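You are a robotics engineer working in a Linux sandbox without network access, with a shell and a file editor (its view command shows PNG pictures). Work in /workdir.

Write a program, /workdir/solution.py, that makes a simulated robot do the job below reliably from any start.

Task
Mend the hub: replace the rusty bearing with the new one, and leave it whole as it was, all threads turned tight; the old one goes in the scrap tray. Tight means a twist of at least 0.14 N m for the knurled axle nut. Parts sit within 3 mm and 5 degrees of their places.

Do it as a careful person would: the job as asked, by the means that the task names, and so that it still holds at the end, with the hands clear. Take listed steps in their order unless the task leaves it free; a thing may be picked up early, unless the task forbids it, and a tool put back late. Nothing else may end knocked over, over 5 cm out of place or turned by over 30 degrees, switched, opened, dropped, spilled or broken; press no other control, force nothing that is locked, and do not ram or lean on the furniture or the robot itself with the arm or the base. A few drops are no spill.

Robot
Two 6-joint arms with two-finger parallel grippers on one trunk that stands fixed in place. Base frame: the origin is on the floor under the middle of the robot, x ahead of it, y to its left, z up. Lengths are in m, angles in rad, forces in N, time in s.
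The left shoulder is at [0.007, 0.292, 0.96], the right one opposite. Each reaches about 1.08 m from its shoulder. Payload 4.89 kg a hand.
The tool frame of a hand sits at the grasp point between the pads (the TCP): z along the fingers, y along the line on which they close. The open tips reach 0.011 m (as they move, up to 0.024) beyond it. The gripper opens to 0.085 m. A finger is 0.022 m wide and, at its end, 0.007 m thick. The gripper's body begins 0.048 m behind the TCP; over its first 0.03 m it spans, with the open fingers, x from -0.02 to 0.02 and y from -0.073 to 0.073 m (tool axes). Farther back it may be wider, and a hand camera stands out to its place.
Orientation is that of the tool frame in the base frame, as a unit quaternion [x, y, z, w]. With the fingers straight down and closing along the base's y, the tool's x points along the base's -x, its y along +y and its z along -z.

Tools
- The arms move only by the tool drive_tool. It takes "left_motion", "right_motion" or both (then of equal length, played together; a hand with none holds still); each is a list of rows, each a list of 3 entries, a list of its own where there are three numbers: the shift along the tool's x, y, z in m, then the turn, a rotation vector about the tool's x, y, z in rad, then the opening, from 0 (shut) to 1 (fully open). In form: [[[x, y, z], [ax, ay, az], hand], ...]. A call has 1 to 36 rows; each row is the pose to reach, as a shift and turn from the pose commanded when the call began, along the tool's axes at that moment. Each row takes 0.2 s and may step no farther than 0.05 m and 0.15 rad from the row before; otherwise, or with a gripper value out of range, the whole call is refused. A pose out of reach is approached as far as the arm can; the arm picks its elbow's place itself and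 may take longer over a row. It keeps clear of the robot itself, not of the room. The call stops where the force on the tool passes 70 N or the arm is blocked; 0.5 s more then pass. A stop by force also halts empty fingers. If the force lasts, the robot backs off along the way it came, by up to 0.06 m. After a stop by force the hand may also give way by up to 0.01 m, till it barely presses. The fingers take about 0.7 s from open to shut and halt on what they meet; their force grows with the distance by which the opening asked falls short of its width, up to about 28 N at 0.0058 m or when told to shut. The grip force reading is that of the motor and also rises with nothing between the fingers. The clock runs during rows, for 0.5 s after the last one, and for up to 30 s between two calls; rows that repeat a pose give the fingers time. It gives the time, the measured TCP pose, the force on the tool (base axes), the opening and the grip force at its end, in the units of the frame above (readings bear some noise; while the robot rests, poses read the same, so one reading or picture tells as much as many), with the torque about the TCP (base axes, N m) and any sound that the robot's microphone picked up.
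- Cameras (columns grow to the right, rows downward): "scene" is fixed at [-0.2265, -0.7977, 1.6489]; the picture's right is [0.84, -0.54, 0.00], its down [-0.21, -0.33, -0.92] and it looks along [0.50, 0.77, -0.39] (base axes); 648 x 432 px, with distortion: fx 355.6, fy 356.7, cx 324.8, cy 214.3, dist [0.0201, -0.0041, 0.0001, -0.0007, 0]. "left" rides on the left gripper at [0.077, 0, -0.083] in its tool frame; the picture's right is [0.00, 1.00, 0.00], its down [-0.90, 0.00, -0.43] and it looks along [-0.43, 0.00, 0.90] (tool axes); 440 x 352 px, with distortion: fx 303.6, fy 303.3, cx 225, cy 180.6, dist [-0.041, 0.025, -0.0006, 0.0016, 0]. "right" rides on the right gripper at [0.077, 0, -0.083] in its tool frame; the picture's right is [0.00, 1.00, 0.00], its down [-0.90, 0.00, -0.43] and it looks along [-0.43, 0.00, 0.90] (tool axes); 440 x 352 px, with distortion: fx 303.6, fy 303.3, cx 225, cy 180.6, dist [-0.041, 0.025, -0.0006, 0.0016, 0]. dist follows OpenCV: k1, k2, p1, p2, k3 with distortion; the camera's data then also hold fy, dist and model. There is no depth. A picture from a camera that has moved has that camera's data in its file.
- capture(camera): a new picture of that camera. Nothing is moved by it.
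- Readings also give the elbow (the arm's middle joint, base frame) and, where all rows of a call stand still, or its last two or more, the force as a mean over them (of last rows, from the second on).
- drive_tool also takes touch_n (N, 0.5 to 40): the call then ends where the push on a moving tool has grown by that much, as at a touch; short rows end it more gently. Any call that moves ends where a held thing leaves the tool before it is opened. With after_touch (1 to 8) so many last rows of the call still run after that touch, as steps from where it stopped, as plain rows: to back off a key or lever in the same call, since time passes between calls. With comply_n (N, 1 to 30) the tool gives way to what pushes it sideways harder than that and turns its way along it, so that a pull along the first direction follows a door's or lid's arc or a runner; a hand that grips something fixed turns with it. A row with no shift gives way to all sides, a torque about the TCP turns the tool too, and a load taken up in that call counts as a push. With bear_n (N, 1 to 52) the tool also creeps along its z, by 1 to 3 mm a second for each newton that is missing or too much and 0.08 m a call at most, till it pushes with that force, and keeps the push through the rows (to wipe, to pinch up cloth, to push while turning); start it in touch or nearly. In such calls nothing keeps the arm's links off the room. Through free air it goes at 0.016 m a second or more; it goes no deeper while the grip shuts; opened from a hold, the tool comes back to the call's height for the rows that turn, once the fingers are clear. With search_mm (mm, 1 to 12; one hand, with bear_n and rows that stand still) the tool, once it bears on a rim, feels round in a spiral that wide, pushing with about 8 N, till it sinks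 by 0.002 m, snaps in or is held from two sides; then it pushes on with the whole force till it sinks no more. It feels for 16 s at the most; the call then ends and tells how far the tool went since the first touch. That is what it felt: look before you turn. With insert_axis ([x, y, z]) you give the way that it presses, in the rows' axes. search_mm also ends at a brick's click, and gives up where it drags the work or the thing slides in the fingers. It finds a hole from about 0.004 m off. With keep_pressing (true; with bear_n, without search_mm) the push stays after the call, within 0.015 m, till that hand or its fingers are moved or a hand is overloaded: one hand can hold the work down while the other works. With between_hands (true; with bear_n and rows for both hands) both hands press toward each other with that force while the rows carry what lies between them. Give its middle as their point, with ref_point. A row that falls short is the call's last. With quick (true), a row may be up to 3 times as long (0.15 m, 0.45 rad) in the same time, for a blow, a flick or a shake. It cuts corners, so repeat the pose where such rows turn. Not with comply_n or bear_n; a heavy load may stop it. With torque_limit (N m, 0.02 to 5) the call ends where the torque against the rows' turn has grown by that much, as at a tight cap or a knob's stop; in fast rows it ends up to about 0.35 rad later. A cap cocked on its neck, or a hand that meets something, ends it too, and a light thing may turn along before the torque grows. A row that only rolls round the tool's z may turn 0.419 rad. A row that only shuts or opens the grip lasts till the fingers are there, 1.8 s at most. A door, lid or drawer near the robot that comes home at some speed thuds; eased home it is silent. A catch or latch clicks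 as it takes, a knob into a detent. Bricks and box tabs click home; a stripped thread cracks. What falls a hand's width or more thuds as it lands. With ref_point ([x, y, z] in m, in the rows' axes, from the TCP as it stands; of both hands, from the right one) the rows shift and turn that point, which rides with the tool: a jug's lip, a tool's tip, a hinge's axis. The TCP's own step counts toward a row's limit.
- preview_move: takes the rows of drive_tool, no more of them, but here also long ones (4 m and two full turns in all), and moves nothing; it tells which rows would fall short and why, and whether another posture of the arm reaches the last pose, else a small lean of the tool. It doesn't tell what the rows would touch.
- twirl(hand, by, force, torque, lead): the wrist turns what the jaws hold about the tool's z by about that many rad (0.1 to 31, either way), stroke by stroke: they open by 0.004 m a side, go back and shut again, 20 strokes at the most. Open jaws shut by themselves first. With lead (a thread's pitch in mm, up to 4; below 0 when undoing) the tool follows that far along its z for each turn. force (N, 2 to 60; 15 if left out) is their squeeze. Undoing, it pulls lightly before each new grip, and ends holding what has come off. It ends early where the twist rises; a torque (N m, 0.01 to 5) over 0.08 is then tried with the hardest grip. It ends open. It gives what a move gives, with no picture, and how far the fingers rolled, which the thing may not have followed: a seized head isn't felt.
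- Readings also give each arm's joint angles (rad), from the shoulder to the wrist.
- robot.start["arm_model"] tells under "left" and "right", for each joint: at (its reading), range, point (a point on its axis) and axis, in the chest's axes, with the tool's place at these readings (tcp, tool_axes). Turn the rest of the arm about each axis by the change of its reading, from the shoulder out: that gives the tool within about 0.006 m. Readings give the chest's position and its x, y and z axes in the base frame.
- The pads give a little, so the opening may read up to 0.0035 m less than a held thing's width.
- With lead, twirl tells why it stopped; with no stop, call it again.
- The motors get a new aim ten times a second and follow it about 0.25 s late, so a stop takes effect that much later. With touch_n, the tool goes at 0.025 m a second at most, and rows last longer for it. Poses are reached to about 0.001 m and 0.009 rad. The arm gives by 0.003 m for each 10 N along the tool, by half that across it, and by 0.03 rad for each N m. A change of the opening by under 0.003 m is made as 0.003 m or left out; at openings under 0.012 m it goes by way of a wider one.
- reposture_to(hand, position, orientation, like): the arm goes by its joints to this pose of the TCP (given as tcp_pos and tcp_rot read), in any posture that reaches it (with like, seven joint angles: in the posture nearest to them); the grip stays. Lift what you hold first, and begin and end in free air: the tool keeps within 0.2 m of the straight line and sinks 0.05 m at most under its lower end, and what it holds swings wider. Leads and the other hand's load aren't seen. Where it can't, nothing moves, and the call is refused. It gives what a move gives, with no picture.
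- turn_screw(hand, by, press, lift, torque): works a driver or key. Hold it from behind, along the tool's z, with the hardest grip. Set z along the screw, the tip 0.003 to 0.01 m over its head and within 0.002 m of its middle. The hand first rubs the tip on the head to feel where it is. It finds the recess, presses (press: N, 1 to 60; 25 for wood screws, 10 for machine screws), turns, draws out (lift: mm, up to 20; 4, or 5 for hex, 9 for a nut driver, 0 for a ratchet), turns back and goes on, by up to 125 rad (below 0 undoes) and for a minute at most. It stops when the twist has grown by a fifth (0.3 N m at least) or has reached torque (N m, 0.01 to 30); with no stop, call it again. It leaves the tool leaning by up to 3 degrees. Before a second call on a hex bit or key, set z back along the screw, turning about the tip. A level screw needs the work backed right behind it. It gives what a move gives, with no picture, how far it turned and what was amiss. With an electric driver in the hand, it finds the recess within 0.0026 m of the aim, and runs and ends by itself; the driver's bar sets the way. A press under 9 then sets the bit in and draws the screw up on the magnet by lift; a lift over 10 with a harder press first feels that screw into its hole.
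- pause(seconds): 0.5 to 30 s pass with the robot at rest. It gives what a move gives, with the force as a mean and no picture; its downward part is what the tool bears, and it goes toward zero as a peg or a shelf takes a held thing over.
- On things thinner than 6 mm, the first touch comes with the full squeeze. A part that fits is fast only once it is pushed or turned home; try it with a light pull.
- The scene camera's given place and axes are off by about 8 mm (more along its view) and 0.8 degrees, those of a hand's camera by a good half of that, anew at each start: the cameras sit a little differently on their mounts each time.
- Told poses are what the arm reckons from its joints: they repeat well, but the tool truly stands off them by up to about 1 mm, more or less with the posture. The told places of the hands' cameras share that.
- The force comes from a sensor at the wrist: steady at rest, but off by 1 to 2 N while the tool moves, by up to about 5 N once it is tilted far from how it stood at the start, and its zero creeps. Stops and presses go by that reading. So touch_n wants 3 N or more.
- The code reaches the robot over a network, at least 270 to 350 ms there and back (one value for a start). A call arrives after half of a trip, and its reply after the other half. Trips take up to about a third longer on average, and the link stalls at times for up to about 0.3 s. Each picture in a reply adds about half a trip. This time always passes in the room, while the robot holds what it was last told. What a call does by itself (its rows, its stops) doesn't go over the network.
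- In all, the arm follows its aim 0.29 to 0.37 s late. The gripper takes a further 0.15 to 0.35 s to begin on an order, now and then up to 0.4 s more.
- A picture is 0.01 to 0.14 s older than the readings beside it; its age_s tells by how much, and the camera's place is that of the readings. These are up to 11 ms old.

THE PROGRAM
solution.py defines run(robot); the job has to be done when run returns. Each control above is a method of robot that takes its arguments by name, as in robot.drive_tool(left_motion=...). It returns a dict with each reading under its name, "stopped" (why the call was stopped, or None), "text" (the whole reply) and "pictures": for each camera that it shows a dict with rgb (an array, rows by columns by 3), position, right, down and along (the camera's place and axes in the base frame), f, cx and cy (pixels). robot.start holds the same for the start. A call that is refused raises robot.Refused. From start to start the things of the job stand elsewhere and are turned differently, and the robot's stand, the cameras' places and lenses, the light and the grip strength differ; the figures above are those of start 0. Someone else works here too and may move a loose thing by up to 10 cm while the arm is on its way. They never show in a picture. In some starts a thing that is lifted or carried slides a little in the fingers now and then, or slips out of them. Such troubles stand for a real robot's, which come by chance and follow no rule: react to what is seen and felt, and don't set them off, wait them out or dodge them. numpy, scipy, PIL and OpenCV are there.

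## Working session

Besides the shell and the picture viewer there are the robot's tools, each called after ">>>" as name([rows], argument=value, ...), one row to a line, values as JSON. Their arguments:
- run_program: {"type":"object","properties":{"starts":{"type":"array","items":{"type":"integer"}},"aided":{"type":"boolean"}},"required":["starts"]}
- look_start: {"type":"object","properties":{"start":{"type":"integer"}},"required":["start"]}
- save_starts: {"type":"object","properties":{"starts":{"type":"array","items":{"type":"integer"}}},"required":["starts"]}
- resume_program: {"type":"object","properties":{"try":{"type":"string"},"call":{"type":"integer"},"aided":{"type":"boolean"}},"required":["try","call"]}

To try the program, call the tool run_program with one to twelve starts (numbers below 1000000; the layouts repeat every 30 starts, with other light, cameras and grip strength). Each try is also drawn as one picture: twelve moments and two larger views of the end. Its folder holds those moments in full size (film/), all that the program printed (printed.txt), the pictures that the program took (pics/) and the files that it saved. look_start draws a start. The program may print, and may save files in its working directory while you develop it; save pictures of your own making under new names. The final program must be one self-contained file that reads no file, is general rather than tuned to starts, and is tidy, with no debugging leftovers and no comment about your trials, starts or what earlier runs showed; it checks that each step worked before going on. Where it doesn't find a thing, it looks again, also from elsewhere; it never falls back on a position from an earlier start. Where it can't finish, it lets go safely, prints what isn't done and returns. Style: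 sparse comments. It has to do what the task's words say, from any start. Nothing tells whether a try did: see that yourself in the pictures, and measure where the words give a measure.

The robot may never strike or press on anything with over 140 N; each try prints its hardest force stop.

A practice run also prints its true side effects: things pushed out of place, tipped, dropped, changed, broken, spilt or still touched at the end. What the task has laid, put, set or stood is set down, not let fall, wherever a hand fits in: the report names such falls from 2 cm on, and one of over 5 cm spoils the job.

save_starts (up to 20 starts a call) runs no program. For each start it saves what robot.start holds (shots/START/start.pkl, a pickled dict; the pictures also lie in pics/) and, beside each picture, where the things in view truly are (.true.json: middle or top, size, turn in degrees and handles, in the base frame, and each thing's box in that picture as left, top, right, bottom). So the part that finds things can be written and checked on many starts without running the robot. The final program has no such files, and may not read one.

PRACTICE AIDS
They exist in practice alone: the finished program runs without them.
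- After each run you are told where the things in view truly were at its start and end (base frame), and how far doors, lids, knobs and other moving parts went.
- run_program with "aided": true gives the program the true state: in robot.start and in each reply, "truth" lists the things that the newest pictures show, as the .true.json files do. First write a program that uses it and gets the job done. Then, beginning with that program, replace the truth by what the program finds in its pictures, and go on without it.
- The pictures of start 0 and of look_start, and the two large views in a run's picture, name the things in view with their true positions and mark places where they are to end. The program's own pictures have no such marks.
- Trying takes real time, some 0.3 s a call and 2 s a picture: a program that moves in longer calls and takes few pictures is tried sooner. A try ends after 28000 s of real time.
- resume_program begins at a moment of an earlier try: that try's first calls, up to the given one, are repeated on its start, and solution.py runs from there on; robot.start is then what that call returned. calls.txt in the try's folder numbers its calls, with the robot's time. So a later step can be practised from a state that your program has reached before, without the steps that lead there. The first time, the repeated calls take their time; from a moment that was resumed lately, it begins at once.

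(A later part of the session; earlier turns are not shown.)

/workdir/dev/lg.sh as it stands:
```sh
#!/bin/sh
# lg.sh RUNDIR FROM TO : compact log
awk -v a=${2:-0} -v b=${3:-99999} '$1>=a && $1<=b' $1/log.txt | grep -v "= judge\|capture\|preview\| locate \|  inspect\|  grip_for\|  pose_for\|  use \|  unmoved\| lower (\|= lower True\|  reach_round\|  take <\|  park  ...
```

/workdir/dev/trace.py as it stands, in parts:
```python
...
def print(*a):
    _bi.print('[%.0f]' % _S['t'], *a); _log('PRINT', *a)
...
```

>>> run_program(starts=[32,33,36,37,39,43,56,74], aided=true)

```text
start 32: the program ran to its end; ended at 377 s after 108 calls; force stops 7, the hardest at 113 N; side effects: hb vise was pushed out of place; hb dust is still touched; hb nut is still touched; picture: runs/018_start32/film.png
truly, at the start (base frame, m): new bearing middle [0.683, -0.318, 0.855], turned 93.0 degrees; hub shell middle [0.74, -0.21, 0.932], turned -90.0 degrees; dust cover middle [0.74, -0.21, 0.972], turned -90.0 degrees; knurled axle nut middle [0.74, -0.21, 0.986], turned -90.0 degrees; scrap top [0.78, -0.4, 0.854], turned -90.0 degrees; foot pump pedal middle [0.55, -0.69, 0.867], turned to -0.0 degrees (shut 0.0, open 24.0); tumble dryer start button middle [0.539, -0.465, 0.76], slid to -0.0 (shut 0.0, open 0.002); scrap tray middle [0.78, -0.4, 0.861], turned -90.0 degrees; tumble dryer power button middle [0.539, -0.36, 0.76], slid to -0.0 (shut 0.0, open 0.002)
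truly, at the end (base frame, m): new bearing middle [0.683, -0.318, 0.855], turned 93.0 degrees; hub shell middle [0.636, -0.139, 0.932], turned 119.0 degrees; dust cover middle [0.636, -0.138, 0.972], turned 109.0 degrees; knurled axle nut middle [0.616, -0.14, 0.989], turned 17.0 degrees; scrap top [0.78, -0.4, 0.854], turned -90.0 degrees; axle vise middle [0.636, -0.138, 0.922], turned 123.0 degrees; tumble dryer program dial middle [0.531, -0.205, 0.776], turned to -0.0 degrees (shut 0.0, open 315.0); tumble dryer water tank middle [0.613, -0.021, 0.768], slid to 0.0 (shut 0.0, open 0.2); tumble dryer power button middle [0.539, -0.36, 0.76], slid to -0.0 (shut 0.0, open 0.002); scrap tray middle [0.78, -0.4, 0.861], turned -90.0 degrees; washing machine start button middle [0.564, 0.175, 0.76], slid to -0.0 (shut 0.0, open 0.002); leaflet middle [0.999, -0.3, 0.978], turned -90.0 degrees
truly, parts that move: foot pump pedal turns from 0 (shut) to 24 (open) degrees: -0 at the start, -0 to -0 on the way, -0 at the end; tumble dryer start button slides from 0 (shut) to 2 (open) mm: -0 at the start, -0 to -0 on the way, -0 at the end; tumble dryer power button slides from 0 (shut) to 2 (open) mm: -0 at the start, -0 to -0 on the way, -0 at the end; tumble dryer program dial turns from 0 (shut) to 315 (open) degrees: -0 at the start, -0 to -0 on the way, -0 at the end; tumble dryer water tank slides from 0 (shut) to 200 (open) mm: 0 at the start, 0 to 0 on the way, 0 at the end; washing machine start button slides from 0 (shut) to 2 (open) mm: -0 at the start, -0 to -0 on the way, -0 at the end; washing machine power button slides from 0 (shut) to 2 (open) mm: -0 at the start, -0 to -0 on the way, -0 at the end; tumble dryer door turns from 0 (shut) to 130 (open) degrees: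 0 at the start, 0 to 0 on the way, 0 at the end
[349] Setback: stopped in row 3 (right hand): the force on the tool passed its limit at 70 N (the readings are from after the stop); the commanded pose is now the measured one.
[354] Setback: stopped in row 5 (right hand): the force on the tool passed its limit at 98 N (the readings are from after the stop); the commanded pose is now the measured one.
[358] Setback: stopped in row 5 (right hand): the force on the tool passed its limit at 113 N (the readings are from after the stop); the commanded pose is now the measured one.
[363] Setback: stopped in row 5 (right hand): the force on the tool passed its limit at 101 N (the readings are from after the stop); the commanded pose is now the measured one.
[363] Stopped, as the hand could not be freed. Not done: take off the axle nut; take off the dust cover; take off the hub shell; take off the spacer sleeve; take off the rusty bearing; fit the new bearing; fit the spacer sleeve; fit the hub shell; fit the dust cover; tighten the axle nut; leave the rusty bearing in the scrap tray.
[368] Setback: stopped in row 5 (right hand): the force on the tool passed its limit at 95 N (the readings are from after the stop); the commanded pose is now the measured one.
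[372] Setback: stopped in row 5 (right hand): the force on the tool passed its limit at 99 N (the readings are from after the stop); the commanded pose is now the measured one.
[377] Setback: stopped in row 5 (right hand): the force on the tool passed its limit at 105 N (the readings are from after the stop); the commanded pose is now the measured one.
[377] The hand could not be put away: the hand could not be freed.
end t 377 cpu 8 pics 21

start 33: the program ran to its end; ended at 1018 s after 396 calls; force stops 0; side effects: none; picture: runs/018_start33/film.png
truly, at the start (base frame, m): new bearing middle [0.62, -0.166, 0.855], turned -62.0 degrees; hub shell middle [0.74, -0.16, 0.932], turned -90.0 degrees; dust cover middle [0.74, -0.16, 0.972], turned -90.0 degrees; knurled axle nut middle [0.74, -0.16, 0.986], turned -90.0 degrees; scrap top [0.78, -0.35, 0.854], turned -90.0 degrees; scrap tray middle [0.78, -0.35, 0.861], turned -90.0 degrees; tumble dryer water tank middle [0.613, 0.029, 0.768], slid to 0.0 (shut 0.0, open 0.2); washing machine start button middle [0.564, 0.225, 0.76], slid to -0.0 (shut 0.0, open 0.002); axle vise middle [0.74, -0.16, 0.922], turned -90.0 degrees; foot pump pedal middle [0.55, -0.64, 0.867], turned to -0.0 degrees (shut 0.0, open 24.0)
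truly, at the end (base frame, m): new bearing middle [0.74, -0.16, 0.901], turned -106.0 degrees; hub shell middle [0.74, -0.16, 0.932], turned -88.0 degrees; dust cover middle [0.74, -0.16, 0.972], turned -90.0 degrees; knurled axle nut middle [0.74, -0.16, 0.986], turned 45.0 degrees; rusty bearing middle [0.782, -0.35, 0.859], turned -90.0 degrees; scrap top [0.78, -0.35, 0.854], turned -90.0 degrees; foot pump pedal middle [0.55, -0.64, 0.867], turned to -0.0 degrees (shut 0.0, open 24.0)
truly, parts that move: tumble dryer water tank slides from 0 (shut) to 200 (open) mm: 0 at the start, 0 to 0 on the way, 0 at the end; washing machine start button slides from 0 (shut) to 2 (open) mm: -0 at the start, -0 to -0 on the way, -0 at the end; foot pump pedal turns from 0 (shut) to 24 (open) degrees: -0 at the start, -0 to -0 on the way, -0 at the end; tumble dryer program dial turns from 0 (shut) to 315 (open) degrees: -0 at the start, -0 to -0 on the way, -0 at the end; tumble dryer power button slides from 0 (shut) to 2 (open) mm: -0 at the start, -0 to -0 on the way, -0 at the end; tumble dryer start button slides from 0 (shut) to 2 (open) mm: -0 at the start, -0 to -0 on the way, -0 at the end; washing machine power button slides from 0 (shut) to 2 (open) mm: -0 at the start, -0 to -0 on the way, -0 at the end; tumble dryer door turns from 0 (shut) to 130 (open) degrees: 0 at the start, 0 to 0 on the way, 0 at the end
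[1013] The hub is mended.
end t 1017 cpu 24 pics 90

start 36: the program ran to its end; ended at 1114 s after 406 calls; force stops 0; side effects: none; picture: runs/018_start36/film.png
truly, at the start (base frame, m): new bearing middle [0.734, -0.169, 0.855], turned -112.0 degrees; hub shell middle [0.64, -0.21, 0.932], turned -90.0 degrees; dust cover middle [0.64, -0.21, 0.972], turned -90.0 degrees; knurled axle nut middle [0.64, -0.21, 0.986], turned -90.0 degrees; scrap top [0.68, -0.4, 0.854], turned -90.0 degrees; scrap tray middle [0.68, -0.4, 0.861], turned -90.0 degrees; axle vise middle [0.64, -0.21, 0.922], turned -90.0 degrees; tumble dryer power button middle [0.439, -0.36, 0.76], slid to -0.0 (shut 0.0, open 0.002); tumble dryer water tank middle [0.513, -0.021, 0.768], slid to 0.0 (shut 0.0, open 0.2)
truly, at the end (base frame, m): new bearing middle [0.64, -0.21, 0.901], turned -21.0 degrees; hub shell middle [0.64, -0.21, 0.932], turned -90.0 degrees; dust cover middle [0.64, -0.21, 0.972], turned -90.0 degrees; knurled axle nut middle [0.64, -0.21, 0.986], turned -12.0 degrees; rusty bearing middle [0.682, -0.4, 0.859], turned -90.0 degrees; scrap top [0.68, -0.4, 0.854], turned -90.0 degrees; foot pump pedal middle [0.45, -0.69, 0.867], turned to -0.0 degrees (shut 0.0, open 24.0); tumble dryer start button middle [0.439, -0.465, 0.76], slid to -0.0 (shut 0.0, open 0.002)
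truly, parts that move: tumble dryer power button slides from 0 (shut) to 2 (open) mm: -0 at the start, -0 to -0 on the way, -0 at the end; tumble dryer water tank slides from 0 (shut) to 200 (open) mm: 0 at the start, 0 to 0 on the way, 0 at the end; tumble dryer program dial turns from 0 (shut) to 315 (open) degrees: -0 at the start, -0 to -0 on the way, -0 at the end; tumble dryer door turns from 0 (shut) to 130 (open) degrees: 0 at the start, 0 to 0 on the way, 0 at the end; washing machine start button slides from 0 (shut) to 2 (open) mm: -0 at the start, -0 to -0 on the way, -0 at the end; washing machine power button slides from 0 (shut) to 2 (open) mm: -0 at the start, -0 to -0 on the way, -0 at the end; tumble dryer start button slides from 0 (shut) to 2 (open) mm: -0 at the start, -0 to -0 on the way, -0 at the end; tumble dryer drum turns from 0 (shut) to 120 (open) degrees: -0 at the start, -0 to -0 on the way, -0 at the end
[1110] The hub is mended.
end t 1114 cpu 24 pics 92

start 37: the program ran to its end; ended at 1043 s after 386 calls; force stops 0; side effects: none; picture: runs/018_start37/film.png
truly, at the start (base frame, m): new bearing middle [0.769, 0.061, 0.855], turned -155.0 degrees; hub shell middle [0.64, -0.11, 0.932], turned -90.0 degrees; dust cover middle [0.64, -0.11, 0.972], turned -90.0 degrees; knurled axle nut middle [0.64, -0.11, 0.986], turned -90.0 degrees; scrap top [0.68, -0.3, 0.854], turned -90.0 degrees; scrap tray middle [0.68, -0.3, 0.861], turned -90.0 degrees; axle vise middle [0.64, -0.11, 0.922], turned -90.0 degrees; tumble dryer power button middle [0.439, -0.26, 0.76], slid to -0.0 (shut 0.0, open 0.002)
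truly, at the end (base frame, m): new bearing middle [0.64, -0.11, 0.901], turned -125.0 degrees; hub shell middle [0.64, -0.11, 0.932], turned -90.0 degrees; dust cover middle [0.64, -0.11, 0.972], turned -90.0 degrees; rusty bearing middle [0.682, -0.3, 0.859], turned -75.0 degrees; scrap top [0.68, -0.3, 0.854], turned -90.0 degrees; foot pump pedal middle [0.45, -0.59, 0.867], turned to -0.0 degrees (shut 0.0, open 24.0)
truly, parts that move: tumble dryer power button slides from 0 (shut) to 2 (open) mm: -0 at the start, -0 to -0 on the way, -0 at the end; tumble dryer program dial turns from 0 (shut) to 315 (open) degrees: -0 at the start, -0 to -0 on the way, -0 at the end; tumble dryer water tank slides from 0 (shut) to 200 (open) mm: 0 at the start, 0 to 0 on the way, 0 at the end; tumble dryer start button slides from 0 (shut) to 2 (open) mm: -0 at the start, -0 to -0 on the way, -0 at the end; tumble dryer door turns from 0 (shut) to 130 (open) degrees: 0 at the start, 0 to 0 on the way, 0 at the end; washing machine start button slides from 0 (shut) to 2 (open) mm: -0 at the start, -0 to -0 on the way, -0 at the end; washing machine power button slides from 0 (shut) to 2 (open) mm: -0 at the start, -0 to -0 on the way, -0 at the end; foot pump pedal turns from 0 (shut) to 24 (open) degrees: -0 at the start, -0 to -0 on the way, -0 at the end
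[1039] The hub is mended.
end t 1043 cpu 21 pics 90

start 39: the program ran to its end; ended at 1097 s after 428 calls; force stops 0; side effects: none; picture: runs/018_start39/film.png
truly, at the start (base frame, m): new bearing middle [0.571, -0.189, 0.855], turned 30.0 degrees; hub shell middle [0.69, -0.16, 0.932], turned -90.0 degrees; dust cover middle [0.69, -0.16, 0.972], turned -90.0 degrees; knurled axle nut middle [0.69, -0.16, 0.986], turned -90.0 degrees; scrap top [0.73, -0.35, 0.854], turned -90.0 degrees; scrap tray middle [0.73, -0.35, 0.861], turned -90.0 degrees; foot pump pedal middle [0.5, -0.64, 0.867], turned to -0.0 degrees (shut 0.0, open 24.0); tumble dryer start button middle [0.489, -0.415, 0.76], slid to -0.0 (shut 0.0, open 0.002); tumble dryer power button middle [0.489, -0.31, 0.76], slid to -0.0 (shut 0.0, open 0.002); axle vise middle [0.69, -0.16, 0.922], turned -90.0 degrees
truly, at the end (base frame, m): new bearing middle [0.69, -0.16, 0.901], turned 45.0 degrees; hub shell middle [0.69, -0.16, 0.932], turned -90.0 degrees; dust cover middle [0.69, -0.16, 0.972], turned -90.0 degrees; knurled axle nut middle [0.69, -0.16, 0.986], turned 74.0 degrees; rusty bearing middle [0.732, -0.37, 0.859], turned 61.0 degrees; scrap top [0.731, -0.37, 0.854], turned -88.0 degrees; foot pump pedal middle [0.5, -0.64, 0.867], turned to -0.0 degrees (shut 0.0, open 24.0)
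truly, parts that move: foot pump pedal turns from 0 (shut) to 24 (open) degrees: -0 at the start, -0 to -0 on the way, -0 at the end; tumble dryer start button slides from 0 (shut) to 2 (open) mm: -0 at the start, -0 to -0 on the way, -0 at the end; tumble dryer power button slides from 0 (shut) to 2 (open) mm: -0 at the start, -0 to -0 on the way, -0 at the end; tumble dryer program dial turns from 0 (shut) to 315 (open) degrees: -0 at the start, -0 to -0 on the way, -0 at the end; tumble dryer water tank slides from 0 (shut) to 200 (open) mm: 0 at the start, 0 to 0 on the way, 0 at the end; washing machine start button slides from 0 (shut) to 2 (open) mm: -0 at the start, -0 to -0 on the way, -0 at the end; washing machine power button slides from 0 (shut) to 2 (open) mm: -0 at the start, -0 to -0 on the way, -0 at the end; tumble dryer door turns from 0 (shut) to 130 (open) degrees: 0 at the start, 0 to 0 on the way, 0 at the end
[537] Setback: the rusty bearing slipped.
[1093] The hub is mended.
end t 1097 cpu 27 pics 99

start 43: the program ran to its end; ended at 1057 s after 403 calls; force stops 0; side effects: none; picture: runs/018_start43/film.png
truly, at the start (base frame, m): new bearing middle [0.512, -0.042, 0.855], turned 91.0 degrees; hub shell middle [0.64, -0.11, 0.932], turned -90.0 degrees; dust cover middle [0.64, -0.11, 0.972], turned -90.0 degrees; knurled axle nut middle [0.64, -0.11, 0.986], turned -90.0 degrees; scrap top [0.68, -0.3, 0.854], turned -90.0 degrees; scrap tray middle [0.68, -0.3, 0.861], turned -90.0 degrees; axle vise middle [0.64, -0.11, 0.922], turned -90.0 degrees; tumble dryer water tank middle [0.513, 0.078, 0.768], slid to 0.0 (shut 0.0, open 0.2)
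truly, at the end (base frame, m): new bearing middle [0.64, -0.11, 0.901], turned 91.0 degrees; hub shell middle [0.64, -0.11, 0.932], turned -91.0 degrees; dust cover middle [0.64, -0.11, 0.972], turned -98.0 degrees; knurled axle nut middle [0.64, -0.11, 0.986], turned -106.0 degrees; rusty bearing middle [0.682, -0.3, 0.859], turned -75.0 degrees; scrap top [0.68, -0.3, 0.854], turned -90.0 degrees; foot pump pedal middle [0.45, -0.59, 0.867], turned to -0.0 degrees (shut 0.0, open 24.0)
truly, parts that move: tumble dryer water tank slides from 0 (shut) to 200 (open) mm: 0 at the start, 0 to 0 on the way, 0 at the end; tumble dryer program dial turns from 0 (shut) to 315 (open) degrees: -0 at the start, -0 to -0 on the way, -0 at the end; tumble dryer power button slides from 0 (shut) to 2 (open) mm: -0 at the start, -0 to -0 on the way, -0 at the end; tumble dryer start button slides from 0 (shut) to 2 (open) mm: -0 at the start, -0 to -0 on the way, -0 at the end; foot pump pedal turns from 0 (shut) to 24 (open) degrees: -0 at the start, -0 to -0 on the way, -0 at the end; tumble dryer door turns from 0 (shut) to 130 (open) degrees: 0 at the start, 0 to 0 on the way, 0 at the end; washing machine start button slides from 0 (shut) to 2 (open) mm: -0 at the start, -0 to -0 on the way, -0 at the end; washing machine power button slides from 0 (shut) to 2 (open) mm: -0 at the start, -0 to -0 on the way, -0 at the end
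[655] Setback: the hub shell was missed.
[1053] The hub is mended.
end t 1056 cpu 21 pics 95

start 56: the program ran to its end; ended at 1133 s after 450 calls; force stops 0; side effects: none; picture: runs/018_start56/film.png
truly, at the start (base frame, m): new bearing middle [0.741, 0.03, 0.855], turned -38.0 degrees; hub shell middle [0.74, -0.11, 0.932], turned -90.0 degrees; dust cover middle [0.74, -0.11, 0.972], turned -90.0 degrees; knurled axle nut middle [0.74, -0.11, 0.986], turned -90.0 degrees; scrap top [0.78, -0.3, 0.854], turned -90.0 degrees; tumble dryer water tank middle [0.613, 0.079, 0.768], slid to 0.0 (shut 0.0, open 0.2); tumble dryer program dial middle [0.531, -0.105, 0.776], turned to -0.0 degrees (shut 0.0, open 315.0); axle vise middle [0.74, -0.11, 0.922], turned -90.0 degrees
truly, at the end (base frame, m): new bearing middle [0.74, -0.11, 0.901], turned 64.0 degrees; hub shell middle [0.74, -0.109, 0.932], turned -90.0 degrees; dust cover middle [0.74, -0.11, 0.972], turned -90.0 degrees; knurled axle nut middle [0.74, -0.11, 0.986], turned 77.0 degrees; rusty bearing middle [0.781, -0.3, 0.859], turned -90.0 degrees; scrap top [0.78, -0.3, 0.854], turned -90.0 degrees; foot pump pedal middle [0.55, -0.59, 0.867], turned to -0.0 degrees (shut 0.0, open 24.0)
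truly, parts that move: tumble dryer water tank slides from 0 (shut) to 200 (open) mm: 0 at the start, 0 to 0 on the way, 0 at the end; tumble dryer program dial turns from 0 (shut) to 315 (open) degrees: -0 at the start, -0 to -0 on the way, -0 at the end; tumble dryer power button slides from 0 (shut) to 2 (open) mm: -0 at the start, -0 to -0 on the way, -0 at the end; tumble dryer door turns from 0 (shut) to 130 (open) degrees: 0 at the start, 0 to 0 on the way, 0 at the end; washing machine start button slides from 0 (shut) to 2 (open) mm: -0 at the start, -0 to -0 on the way, -0 at the end; washing machine power button slides from 0 (shut) to 2 (open) mm: -0 at the start, -0 to -0 on the way, -0 at the end; tumble dryer start button slides from 0 (shut) to 2 (open) mm: -0 at the start, -0 to -0 on the way, -0 at the end; foot pump pedal turns from 0 (shut) to 24 (open) degrees: -0 at the start, -0 to -0 on the way, -0 at the end
[574] Setback: the new bearing slipped.
[592] Setback: the new bearing has been moved.
[745] Setback: the hub shell slipped.
[1129] The hub is mended.
end t 1133 cpu 25 pics 105

start 74: the program ran to its end; ended at 1024 s after 392 calls; force stops 0; side effects: none; picture: runs/018_start74/film.png
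truly, at the start (base frame, m): new bearing middle [0.662, 0.065, 0.855], turned -167.0 degrees; hub shell middle [0.64, -0.11, 0.932], turned -90.0 degrees; dust cover middle [0.64, -0.11, 0.972], turned -90.0 degrees; knurled axle nut middle [0.64, -0.11, 0.986], turned -90.0 degrees; scrap top [0.68, -0.3, 0.854], turned -90.0 degrees; axle vise middle [0.64, -0.11, 0.922], turned -90.0 degrees; scrap tray middle [0.68, -0.3, 0.861], turned -90.0 degrees; tumble dryer power button middle [0.439, -0.26, 0.76], slid to -0.0 (shut 0.0, open 0.002); tumble dryer water tank middle [0.513, 0.078, 0.768], slid to 0.0 (shut 0.0, open 0.2); tumble dryer program dial middle [0.431, -0.105, 0.776], turned to -0.0 degrees (shut 0.0, open 315.0); tumble dryer start button middle [0.439, -0.365, 0.76], slid to -0.0 (shut 0.0, open 0.002)
truly, at the end (base frame, m): new bearing middle [0.64, -0.11, 0.901], turned -152.0 degrees; hub shell middle [0.64, -0.11, 0.932], turned -90.0 degrees; dust cover middle [0.64, -0.11, 0.972], turned -90.0 degrees; knurled axle nut middle [0.64, -0.11, 0.986], turned 72.0 degrees; rusty bearing middle [0.683, -0.301, 0.859], turned -75.0 degrees; scrap top [0.68, -0.3, 0.854], turned -90.0 degrees; foot pump pedal middle [0.45, -0.59, 0.867], turned to -0.0 degrees (shut 0.0, open 24.0)
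truly, parts that move: tumble dryer power button slides from 0 (shut) to 2 (open) mm: -0 at the start, -0 to -0 on the way, -0 at the end; tumble dryer water tank slides from 0 (shut) to 200 (open) mm: 0 at the start, 0 to 0 on the way, 0 at the end; tumble dryer program dial turns from 0 (shut) to 315 (open) degrees: -0 at the start, -0 to -0 on the way, -0 at the end; tumble dryer start button slides from 0 (shut) to 2 (open) mm: -0 at the start, -0 to -0 on the way, -0 at the end; foot pump pedal turns from 0 (shut) to 24 (open) degrees: -0 at the start, -0 to -0 on the way, -0 at the end; tumble dryer door turns from 0 (shut) to 130 (open) degrees: 0 at the start, 0 to 0 on the way, 0 at the end; washing machine start button slides from 0 (shut) to 2 (open) mm: -0 at the start, -0 to -0 on the way, -0 at the end; washing machine power button slides from 0 (shut) to 2 (open) mm: -0 at the start, -0 to -0 on the way, -0 at the end
[740] Setback: the axle nut has been moved.
[1020] The hub is mended.
end t 1024 cpu 23 pics 95
```

```bash
cd /workdir; dev/lg.sh runs/018_start32 60 360 330
```

```text
 61.6 = inspect <scrap tray [ 0.781 -0.3985 0.8495] tilt 0.00 G>
 70.0 = inspect <new bearing [ 0.6827 -0.3167 0.8495] tilt 0.00 G err_mm [-0.3 1.3 -0.3]>
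 70.0 until axle nut fn fn
 75.5 = inspect <axle nut [ 0.7395 -0.2091 0.9786] tilt 0.00 err_mm [-0.5 0.9 -0.4]>
 75.5 unscrew <axle nut [ 0.7395 -0.2091 0.9786] tilt 0.00 err_mm [-0.5 0.9 -0.4]>
 75.5 = grip_for ([ 0.7395 -0.2091 1.0038], R(z=[ 0. 0. -1.] y=[0. 1. 0.]), 0.0430)
 82.2 #44 {'touch_n': 6} p [0.7397, -0.2095, 1.0083] F [0.0, 0.3, 0.4] Tz 0.0 w 0.0432 
 151.6 #50 twirl {'by': -25, 'force': 30, 'lead': -1.75} p [0.7397, -0.209, 1.0076] F [0.4, 0.1, -0.2] Tz 0.01 w 0.044 fingers rolled: -12.235 | strokes: 6
 161.3 = inspect <axle nut [ 0.7395 -0.2091 0.9809] tilt 0.00 err_mm [-0.5 0.9 -1.1]>
 161.3 unscrew <axle nut [ 0.7395 -0.2091 0.9809] tilt 0.00 err_mm [-0.5 0.9 -1.1]>
 161.3 = grip_for ([ 0.7395 -0.2091 1.0062], R(z=[ 0. 0. -1.] y=[0. 1. 0.]), 0.0430)
 168.7 #59 {'touch_n': 6} p [0.7394, -0.2094, 1.0105] F [0.3, -0.2, 0.1] Tz 0.0 w 0.0428 
 244.6 #65 twirl {'by': -25, 'force': 30, 'lead': -1.75} p [0.7392, -0.2089, 1.0118] F [0.8, 0.1, 0.0] Tz 0.0 w 0.0436 fingers rolled: -15.359 | strokes: 6
 254.3 = inspect <axle nut [ 0.7395 -0.2091 0.9852] tilt 0.00 err_mm [-0.5 0.9 -0.8]>
 254.3 unscrew <axle nut [ 0.7395 -0.2091 0.9852] tilt 0.00 err_mm [-0.5 0.9 -0.8]>
 254.3 = grip_for ([ 0.7395 -0.2091 1.0105], R(z=[ 0. 0. -1.] y=[0. 1. 0.]), 0.0430)
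 261.1 #74 {'touch_n': 6} p [0.7397, -0.2094, 1.0144] F [0.1, 0.1, 0.3] Tz 0.03 w 0.0432 
 343.3 #80 twirl {'by': -25, 'force': 30, 'lead': -1.75} p [0.7393, -0.2089, 1.0199] F [0.4, 0.7, -1.0] Tz 0.0 w 0.0281 fingers rolled: -13.561 | strokes: 7 | stopped: it has come off its thread and is still held
 344.7 #81 {'touch_n': 9} p [0.7389, -0.2092, 1.0149] F [-0.1, 0.3, 0.1] Tz 0.0 w 0.0281 
 344.7 put_aside
 344.7 = pose_for ([ 0.6195 -0.139 0.8757], R(z=[ 0.01 -0. -1. ] y=[ 0.06 1. -0. ]))
 349.2 #84 {} p [0.6186, -0.1389, 1.0005] F [-0.5, -0.2, 2.4] Tz 0.0 w 0.0281 stops so far: 1, the hardest at 70 N | row 3: the force on the tool passed its limit at 70 N (the readings are from after the stop); the commanded pose is now the measured one
 349.2 ! lower Mishap row 3: the force on the tool passed its limit at 70 N (the readings are from after the stop); the commanded pose is now the measured one
 349.2 ! put_aside Mishap row 3: the force on the tool passed its limit at 70 N (the readings are from after the stop); the commanded pose is now the measured one
 349.2 ! park Mishap row 3: the force on the tool passed its limit at 70 N (the readings are from after the stop); the commanded pose is now the measured one
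 349.2 PRINT Setback: row 3: the force on the tool passed its limit at 70 N (the readings are from after the stop); the commanded pose is now the measured one.
 349.2 recover
 349.2 put_aside
 349.2 = pose_for ([ 0.6195 -0.139 0.8757], R(z=[ 0.01 -0. -1. ] y=[ 0.06 1. -0. ]))
 353.9 #88 {} p [0.6194, -0.1389, 1.0001] F [-5.0, -0.9, 3.4] Tz -0.03 w 0.0281 stops so far: 2, the hardest at 98 N | row 5: the force on the tool passed its limit at 98 N (the readings are from after the stop); the commanded pose is now the measured one
 353.9 ! lower Mishap row 5: the force on the tool passed its limit at 98 N (the readings are from after the stop); the commanded pose is now the measured one
 353.9 ! put_aside Mishap row 5: the force on the tool passed its limit at 98 N (the readings are from after the stop); the commanded pose is now the measured one
 353.9 PRINT Setback: row 5: the force on the tool passed its limit at 98 N (the readings are from after the stop); the commanded pose is now the measured one.
 353.9 put_aside
 353.9 = pose_for ([ 0.6195 -0.139 0.8757], R(z=[ 0.01 -0. -1. ] y=[ 0.06 1. -0. ]))
 358.4 #92 {} p [0.6193, -0.1396, 1.0] F [-4.1, -1.3, 3.5] Tz 0.0 w 0.0281 stops so far: 3, the hardest at 113 N | row 5: the force on the tool passed its limit at 113 N (the readings are from after the stop); the commanded pose is now the measured one
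 358.4 ! lower Mishap row 5: the force on the tool passed its limit at 113 N (the readings are from after the stop); the commanded pose is now the measured one
 358.4 ! put_aside Mishap row 5: the force on the tool passed its limit at 113 N (the readings are from after the stop); the commanded pose is now the measured one
 358.4 PRINT Setback: row 5: the force on the tool passed its limit at 113 N (the readings are from after the stop); the commanded pose is now the measured one.
 358.4 put_aside
 358.4 = pose_for ([ 0.6195 -0.139 0.8757], R(z=[ 0.01 -0. -1. ] y=[ 0.06 1. -0. ]))
```

```bash
cd /workdir && dev/lg.sh runs/018_start39 505 600 250; echo; dev/lg.sh runs/018_start43 640 690 250; echo; dev/lg.sh runs/018_start56 555 600 250; echo; dev/lg.sh runs/018_start56 725 790 250; echo;  dev/lg.sh runs/018_start74 730 770 250
```

```text
 509.2 = inspect <scrap tray [ 0.7316 -0.3499 0.8504] tilt 0.00 G>
 509.2 = grip_for ([ 0.684 -0.1593 0.9225], R(z=[ 0.53 0. -0.85] y=[0. 1. 0.]), 0.0460)
 518.3 #176 {'touch_n': 6} p [0.6834, -0.1593, 0.9266] F [-0.5, 2.2, 1.8] Tz -0.09 w 0.046 
 535.0 #183 {'touch_n': 9} p [0.6837, -0.1594, 1.0283] F [-0.4, 2.3, 0.8] Tz -0.13 w 0.032 
 535.0 = pose_for ([ 0.7256 -0.3499 0.8813], R(z=[ 0.53 0. -0.85] y=[0. 1. 0.]))
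 537.3 #185 {} p [0.7234, -0.3419, 1.0281] F [-0.3, 2.5, 1.6] Tz -0.16 w 0.0 heard: thud | row 5: the held thing left the tool; the commanded pose is now the measured one
 537.3 ! lower Mishap the rusty bearing slipped
 537.3 ! scrap Mishap the rusty bearing slipped
 537.3 PRINT Setback: the rusty bearing slipped.
 537.3 recover
 548.1 = inspect <rusty bearing [ 0.7318 -0.2778 0.8504] tilt 0.00 G err_mm [ 41.8 -118.8 -150.4]>
 548.1 scrap <rusty bearing [ 0.7318 -0.2778 0.8504] tilt 0.00 G err_mm [ 41.8 -118.8 -150.4]>
 552.3 = inspect <scrap tray [ 0.7327 -0.3696 0.8504] tilt 0.00 G>
 552.3 = grip_for ([ 0.7318 -0.2778 0.8742], R(z=[ 0. 0. -1.] y=[0. 1. 0.]), 0.0460)
 552.3 = grip_for ([ 0.7318 -0.2778 0.8742], R(z=[ 0. 0. -1.] y=[0. 1. 0.]), 0.0460)
 562.1 #205 {'touch_n': 6} p [0.7319, -0.2773, 0.8786] F [-0.3, -0.3, 0.5] Tz 0.01 w 0.0464 
 568.1 = pose_for ([ 0.7325 -0.3696 0.8784], R(z=[ 0. 0. -1.] y=[0. 1. 0.]))
 574.5 = unmoved True
 581.1 #216 {'touch_n': 4} p [0.7323, -0.3694, 0.8785] F [-0.7, -0.3, 0.8] Tz 0.01 w 0.032 row 18: TOUCH
 588.5 = inspect <rusty bearing [ 0.7325 -0.3691 0.8544] tilt 0.00 G err_mm [0.5 0.9 0.6]>
 588.5 until new bearing fn fn
 593.0 = inspect <new bearing [ 0.5717 -0.1884 0.8504] tilt 0.00 G err_mm [0.7 0.6 0.6]>
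 593.0 mount <new bearing [ 0.5717 -0.1884 0.8504] tilt 0.00 G err_mm [0.7 0.6 0.6]>
 593.0 bring_to_axle <new bearing [ 0.5717 -0.1884 0.8504] tilt 0.00 G err_mm [0.7 0.6 0.6]>
 593.0 = grip_for ([ 0.5659 -0.1868 0.8765], R(z=[ 0.51 -0.14 -0.85] y=[0.26 0.97 0. ]), 0.0460)
 593.0 = grip_for ([ 0.5659 -0.1868 0.8765], R(z=[ 0.51 -0.14 -0.85] y=[0.26 0.97 0. ]), 0.0460)

 641.8 = inspect <hub shell [ 0.5206 -0.2599 0.8507] tilt 0.00 G err_mm [0.6 0.1 0.7]>
 641.8 mount <hub shell [ 0.5206 -0.2599 0.8507] tilt 0.00 G err_mm [0.6 0.1 0.7]>
 641.8 bring_to_axle <hub shell [ 0.5206 -0.2599 0.8507] tilt 0.00 G err_mm [0.6 0.1 0.7]>
 641.8 = grip_for ([ 0.5206 -0.2599 0.9344], R(z=[ 0. 0. -1.] y=[0. 1. 0.]), 0.0560)
 641.8 = grip_for ([ 0.5206 -0.2599 0.9344], R(z=[ 0. 0. -1.] y=[0. 1. 0.]), 0.0560)
 651.3 #248 {'touch_n': 6} p [0.5208, -0.2601, 0.9379] F [0.0, 0.3, 0.3] Tz 0.02 w 0.0563 
 654.6 ! take Mishap the hub shell was missed
 654.6 ! bring_to_axle Mishap the hub shell was missed
 654.6 ! mount Mishap the hub shell was missed
 654.6 PRINT Setback: the hub shell was missed.
 654.6 recover
 666.6 = inspect <hub shell [ 0.584 -0.2063 0.8507] tilt 0.00 G err_mm [ 1. -0.3 0.7]>
 666.6 mount <hub shell [ 0.584 -0.2063 0.8507] tilt 0.00 G err_mm [ 1. -0.3 0.7]>
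 666.6 bring_to_axle <hub shell [ 0.584 -0.2063 0.8507] tilt 0.00 G err_mm [ 1. -0.3 0.7]>
 666.6 = grip_for ([ 0.584 -0.2063 0.9344], R(z=[ 0. 0. -1.] y=[0. 1. 0.]), 0.0560)
 666.6 = grip_for ([ 0.584 -0.2063 0.9344], R(z=[ 0. 0. -1.] y=[0. 1. 0.]), 0.0560)
 675.5 #266 {'touch_n': 6} p [0.5837, -0.2061, 0.9379] F [0.0, 0.3, 0.6] Tz 0.04 w 0.056 
 684.2 in_fingers
 684.2 = in_fingers ([-0.0001 -0.0002 0.0475], [ 0.0034 -0. -1. ])
 684.2 = pose_for ([ 0.64 -0.1099 0.9811], R(z=[ 0. 0. -1.] y=[0. 1. 0.]))
 689.8 in_fingers
 689.8 = in_fingers ([-0.0001 -0.0002 0.0474], [ 0.0066 -0. -1. ])
 689.8 = unmoved True

 562.4 #196 {'touch_n': 6} p [0.7372, 0.0271, 0.8807] F [1.5, 0.7, -0.5] Tz 0.09 w 0.0461 
 571.0 in_fingers
 571.0 = in_fingers ([0.0074 0.0002 0.0189], [-0.5421 0. -0.8403])
 571.0 = pose_for ([ 0.7341 -0.1095 0.9227], R(z=[ 0.53 -0. -0.85] y=[0. 1. 0.]))
 574.1 #205 {} p [0.7373, 0.0262, 0.9814] F [0.4, 0.3, -1.2] Tz 0.04 w 0.0 row 6: the held thing left the tool; the commanded pose is now the measured one
 574.1 ! bring_to_axle Mishap the new bearing slipped
 574.1 ! mount Mishap the new bearing slipped
 574.1 PRINT Setback: the new bearing slipped.
 574.1 recover
 586.6 = inspect <new bearing [0.7709 0.0247 0.8501] tilt 0.00 G err_mm [29.9 -6.3 0.3]>
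 586.6 mount <new bearing [0.7709 0.0247 0.8501] tilt 0.00 G err_mm [29.9 -6.3 0.3]>
 586.6 bring_to_axle <new bearing [0.7709 0.0247 0.8501] tilt 0.00 G err_mm [29.9 -6.3 0.3]>
 586.6 = grip_for ([0.7648 0.0247 0.8762], R(z=[ 0.53 0. -0.85] y=[0. 1. 0.]), 0.0460)
 586.6 = grip_for ([0.7648 0.0247 0.8762], R(z=[ 0.53 0. -0.85] y=[0. 1. 0.]), 0.0460)
 592.5 ! reach_round Mishap the new bearing has been moved
 592.5 ! take Mishap the new bearing has been moved
 592.5 ! bring_to_axle Mishap the new bearing has been moved
 592.5 ! mount Mishap the new bearing has been moved
 592.5 PRINT Setback: the new bearing has been moved.
 592.5 recover

 733.6 #298 {'touch_n': 6} p [0.6705, 0.1108, 0.9381] F [1.4, 0.3, -0.7] Tz 0.03 w 0.0562 
 742.1 in_fingers
 742.1 = in_fingers ([0.0002 0.0002 0.0477], [ 0.0066 -0. -1. ])
 742.1 = pose_for ([ 0.7403 -0.1095 0.9808], R(z=[ 0. 0. -1.] y=[0. 1. 0.]))
 744.8 #307 {} p [0.6707, 0.1107, 1.0186] F [1.8, 0.0, -0.5] Tz 0.0 w 0.0115 row 5: the held thing left the tool; the commanded pose is now the measured one
 744.8 ! bring_to_axle Mishap the hub shell slipped
 744.8 ! mount Mishap the hub shell slipped
 744.8 PRINT Setback: the hub shell slipped.
 744.8 recover
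 751.2 = inspect <hub shell [0.67 0.1106 0.8501] tilt 0.00 G err_mm [0. 0.6 0.1]>
 751.2 mount <hub shell [0.67 0.1106 0.8501] tilt 0.00 G err_mm [0. 0.6 0.1]>
 751.2 bring_to_axle <hub shell [0.67 0.1106 0.8501] tilt 0.00 G err_mm [0. 0.6 0.1]>
 751.2 = grip_for ([0.67 0.1106 0.9338], R(z=[ 0. 0. -1.] y=[0. 1. 0.]), 0.0560)
 751.2 = grip_for ([0.67 0.1106 0.9338], R(z=[ 0. 0. -1.] y=[0. 1. 0.]), 0.0560)
 760.5 #319 {'touch_n': 6} p [0.6698, 0.1111, 0.9382] F [1.2, 0.2, -0.8] Tz 0.03 w 0.0562 
 769.0 in_fingers
 769.0 = in_fingers ([-0.0002 0.0002 0.048 ], [ 0.0044 0. -1. ])
 769.0 = pose_for ([ 0.7402 -0.1095 0.9811], R(z=[ 0. 0. -1.] y=[0. 1. 0.]))
 776.0 in_fingers
 776.0 = in_fingers ([-0.0002 0.0001 0.0479], [ 0.0049 -0. -1. ])
 776.0 = unmoved True
 783.2 = bring_to_axle True
 783.2 slide_down 0.8971 0.0030

 734.1 = inspect <axle nut [ 0.5205 -0.0405 0.85 ] tilt 0.00 G err_mm [-0.5 -0.5 0. ]>
 734.1 screw_on <axle nut [ 0.5205 -0.0405 0.85 ] tilt 0.00 G err_mm [-0.5 -0.5 0. ]>
 734.1 bring_to_axle <axle nut [ 0.5205 -0.0405 0.85 ] tilt 0.00 G err_mm [-0.5 -0.5 0. ]>
 734.1 = grip_for ([ 0.5205 -0.0405 0.8752], R(z=[ 0. 0. -1.] y=[0. 1. 0.]), 0.0430)
 734.1 = grip_for ([ 0.5205 -0.0405 0.8752], R(z=[ 0. 0. -1.] y=[0. 1. 0.]), 0.0430)
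 740.0 ! reach_round Mishap the axle nut has been moved
 740.0 ! take Mishap the axle nut has been moved
 740.0 ! bring_to_axle Mishap the axle nut has been moved
 740.0 ! screw_on Mishap the axle nut has been moved
 740.0 PRINT Setback: the axle nut has been moved.
 740.0 recover
 752.9 = inspect <axle nut [0.5785 0.0078 0.85 ] tilt 0.00 G err_mm [-0.5 -0.2 0. ]>
 752.9 screw_on <axle nut [0.5785 0.0078 0.85 ] tilt 0.00 G err_mm [-0.5 -0.2 0. ]>
 752.9 bring_to_axle <axle nut [0.5785 0.0078 0.85 ] tilt 0.00 G err_mm [-0.5 -0.2 0. ]>
 752.9 = grip_for ([0.5785 0.0078 0.8752], R(z=[ 0. 0. -1.] y=[0. 1. 0.]), 0.0430)
 752.9 = grip_for ([0.5785 0.0078 0.8752], R(z=[ 0. 0. -1.] y=[0. 1. 0.]), 0.0430)
 762.9 #319 {'touch_n': 6} p [0.5784, 0.0075, 0.8792] F [0.1, -0.2, 0.6] Tz 0.0 w 0.0432 
 766.4 in_fingers
 766.4 = in_fingers ([0.0002 0.0002 0.018 ], [ 0.0631 0. -0.998 ])
 766.4 = pose_for ([ 0.6399 -0.1102 1.0044], R(z=[ 0. 0. -1.] y=[0. 1. 0.]))
```

```bash
cd /workdir && for d in runs/018_*; do echo $d; grep "= in_fingers" $d/log.txt | sed 's/.*in_fingers //; s/cpu.*//' | paste - - | cut -c1-150; grep -h "TOUCH" -B4 $d/log.txt | grep -A4 " lower (" | grep -o "lower (\[[^]]*\]\|touch_n': 4} p \[[^]]*\]" | python3 -c "
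import sys,re
L=[l for l in sys.stdin]; z=[float(re.findall(r'[-0-9.]+',l)[-1]) for l in L]
print('  touch mm:',[round((b-a)*1000,1) for a,b,l,m in zip(z,z[1:],L,L[1:]) if 'lower' in l and 'touch' in m])"; done; grep -il "slid\|slip" runs/01[0-5]*/printed.txt runs/01[0-5]*/log.txt 2>/dev/null
```

```text
runs/018_start32
  touch mm: []
runs/018_start33
([0.0066 0.0003 0.0207], [-0.5411 -0.     -0.841 ]) 	([0.0074 0.0001 0.0194], [-0.5224  0.     -0.8527]) 
([ 0.     -0.0001  0.0256], [-0.0065 -0.     -1.    ]) 	([ 0.0004 -0.      0.0252], [-0.002  0.    -1.   ]) 
([0.0003 0.0001 0.0483], [ 0.0098  0.     -1.    ]) 	([ 0.0003 -0.      0.0495], [ 0.0107  0.     -0.9999]) 
([-0.0003 -0.      0.0194], [-0.0033  0.     -1.    ]) 	([-0.0004 -0.0001  0.0196], [ 0.0042  0.     -1.    ]) 
([ 0.0005 -0.0001  0.0178], [ 0.0264  0.     -0.9997]) 	([ 0.0003 -0.      0.018 ], [ 0.0107  0.     -0.9999]) 
  touch mm: [-0.9, 0.0, 0.0, 0.1, -0.6]
runs/018_start36
([ 0.0071 -0.0003  0.019 ], [-0.5287  0.     -0.8488]) 	([ 0.0075 -0.      0.0185], [-0.5326  0.     -0.8464]) 
([-0.0004 -0.0002  0.0257], [-0.0019 -0.     -1.    ]) 	([-0.0005 -0.0001  0.0257], [ 0.0035 -0.     -1.    ]) 
([-0.0006 -0.0003  0.0478], [ 0.0051  0.     -1.    ]) 	([-0.0005 -0.0003  0.0478], [-0.0012  0.     -1.    ]) 
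([-0.0004 -0.0002  0.0191], [-0.015  -0.     -0.9999]) 	([-0.0008 -0.0002  0.0198], [ 0.0023  0.     -1.    ]) 
([-0.0009 -0.0001  0.0181], [ 0.0912 -0.     -0.9958]) 	([-0.0004 -0.0001  0.0176], [ 0.0434 -0.     -0.9991]) 
  touch mm: [-0.4, 0.0, -0.3, -1.7, -0.2]
runs/018_start37
([ 0.008  -0.0002  0.0183], [-0.5399  0.     -0.8417]) 	([ 0.0074 -0.0001  0.0189], [-0.5386  0.     -0.8426]) 
([-0.0007 -0.0001  0.0266], [-0.0149 -0.     -0.9999]) 	([-0.     -0.0002  0.0258], [-0.0045 -0.     -1.    ]) 
([-0.     -0.0002  0.0479], [ 0.0024 -0.     -1.    ]) 	([ 0.0001 -0.0003  0.0478], [ 0.0016 -0.     -1.    ]) 
([ 0.0001 -0.0001  0.0184], [-0.0072  0.     -1.    ]) 	([ 0.0002 -0.0001  0.0185], [-0.002 -0.    -1.   ]) 
([-0.0002 -0.0003  0.0175], [ 0.0311 -0.     -0.9995]) 	([ 0.     -0.0002  0.0171], [ 0.0055 -0.     -1.    ]) 
  touch mm: [0.7, 0.4, -0.2, -0.7, 0.2]
runs/018_start39
([0.0072 0.0001 0.0179], [-0.5346  0.     -0.8451]) 	([0.0066 0.0002 0.0188], [-0.534   0.     -0.8455]) 
([-0.0011 -0.      0.0264], [-0.0122  0.     -0.9999]) 	([-0.0004  0.      0.0255], [-0.0046 -0.     -1.    ]) 
([-0.0006 -0.0001  0.0479], [ 0.0058  0.     -1.    ]) 	([-0.0003 -0.0001  0.0477], [ 0.001 -0.    -1.   ]) 
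([-0.0003  0.0001  0.0192], [-0.023   0.     -0.9997]) 	([-0.0005  0.      0.0197], [ 0.0001  0.     -1.    ]) 
([ 0.0008 -0.      0.0175], [ 0.0271  0.     -0.9996]) 	([0.0008 0.0001 0.0173], [ 0.0022 -0.     -1.    ]) 
  touch mm: [1.0, 0.3, -0.2, -0.5, 0.1]
runs/018_start43
([ 0.0077 -0.0001  0.0179], [-0.5394 -0.     -0.842 ]) 	([ 0.0073 -0.0001  0.0184], [-0.5331 -0.     -0.846 ]) 
([-0.     -0.0002  0.0264], [-0.0084 -0.     -1.    ]) 	([ 0.0002 -0.0001  0.0261], [-0.0085 -0.     -1.    ]) 
([-0.0001 -0.0002  0.0475], [ 0.0034 -0.     -1.    ]) 	([-0.0001 -0.0002  0.0474], [ 0.0066 -0.     -1.    ]) 
([-0.0002 -0.0002  0.019 ], [-0.0035 -0.     -1.    ]) 	([-0.0002 -0.0002  0.0192], [ 0.0258 -0.     -0.9997]) 
([ 0.0003 -0.0001  0.018 ], [ 0.0589  0.     -0.9983]) 	([ 0.0009 -0.0001  0.0186], [ 0.013   0.     -0.9999]) 
  touch mm: [-0.1, -0.5, 0.2, -0.9, -0.2]
runs/018_start56
([0.0074 0.0002 0.0189], [-0.5421  0.     -0.8403]) 	([0.0071 0.0001 0.0181], [-0.5578  0.     -0.83  ]) 
([0.0068 0.0001 0.0185], [-0.5353 -0.     -0.8447]) 	([-0.0012  0.0001  0.0266], [-0.0163  0.     -0.9999]) 
([-0.0003  0.0001  0.0255], [ 0.0035  0.     -1.    ]) 	([0.0002 0.0002 0.0477], [ 0.0066 -0.     -1.    ]) 
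([-0.0002  0.0002  0.048 ], [ 0.0044  0.     -1.    ]) 	([-0.0002  0.0001  0.0479], [ 0.0049 -0.     -1.    ]) 
([-0.0005  0.0001  0.0196], [-0.0131  0.     -0.9999]) 	([-0.0006  0.0002  0.0198], [-0.0025  0.     -1.    ]) 
([-0.0002  0.0001  0.0178], [ 0.059   0.     -0.9983]) 	([0.0001 0.0001 0.0172], [ 0.0276  0.     -0.9996]) 
  touch mm: [0.6, 0.2, 0.1, -0.4, 0.3]
runs/018_start74
([0.0082 0.0001 0.0181], [-0.541  0.    -0.841]) 	([0.0078 0.0002 0.0185], [-0.5377 -0.     -0.8432]) 
([-0.0008  0.0001  0.0256], [-0.0015  0.     -1.    ]) 	([-0.0001  0.0001  0.0248], [ 0.0104  0.     -0.9999]) 
([0.0009 0.0001 0.0477], [ 0.0067 -0.     -1.    ]) 	([0.001  0.     0.0477], [ 0.0056 -0.     -1.    ]) 
([0.0001 0.0001 0.0192], [ 0.0023 -0.     -1.    ]) 	([-0.      0.0001  0.0194], [ 0.0111  0.     -0.9999]) 
([0.0002 0.0002 0.018 ], [ 0.0631  0.     -0.998 ]) 	([0.0006 0.0002 0.0171], [ 0.0039 -0.     -1.    ]) 
  touch mm: [0.9, 0.6, -0.1, 3.0, 0.1]
runs/013_start74/log.txt
runs/014_start14/log.txt
runs/014_start15/log.txt
runs/014_start31/log.txt
runs/014_start35/log.txt
runs/014_start45/log.txt
runs/014_start46/log.txt
runs/014_start50/log.txt
runs/014_start56/log.txt
runs/014_start58/log.txt
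```

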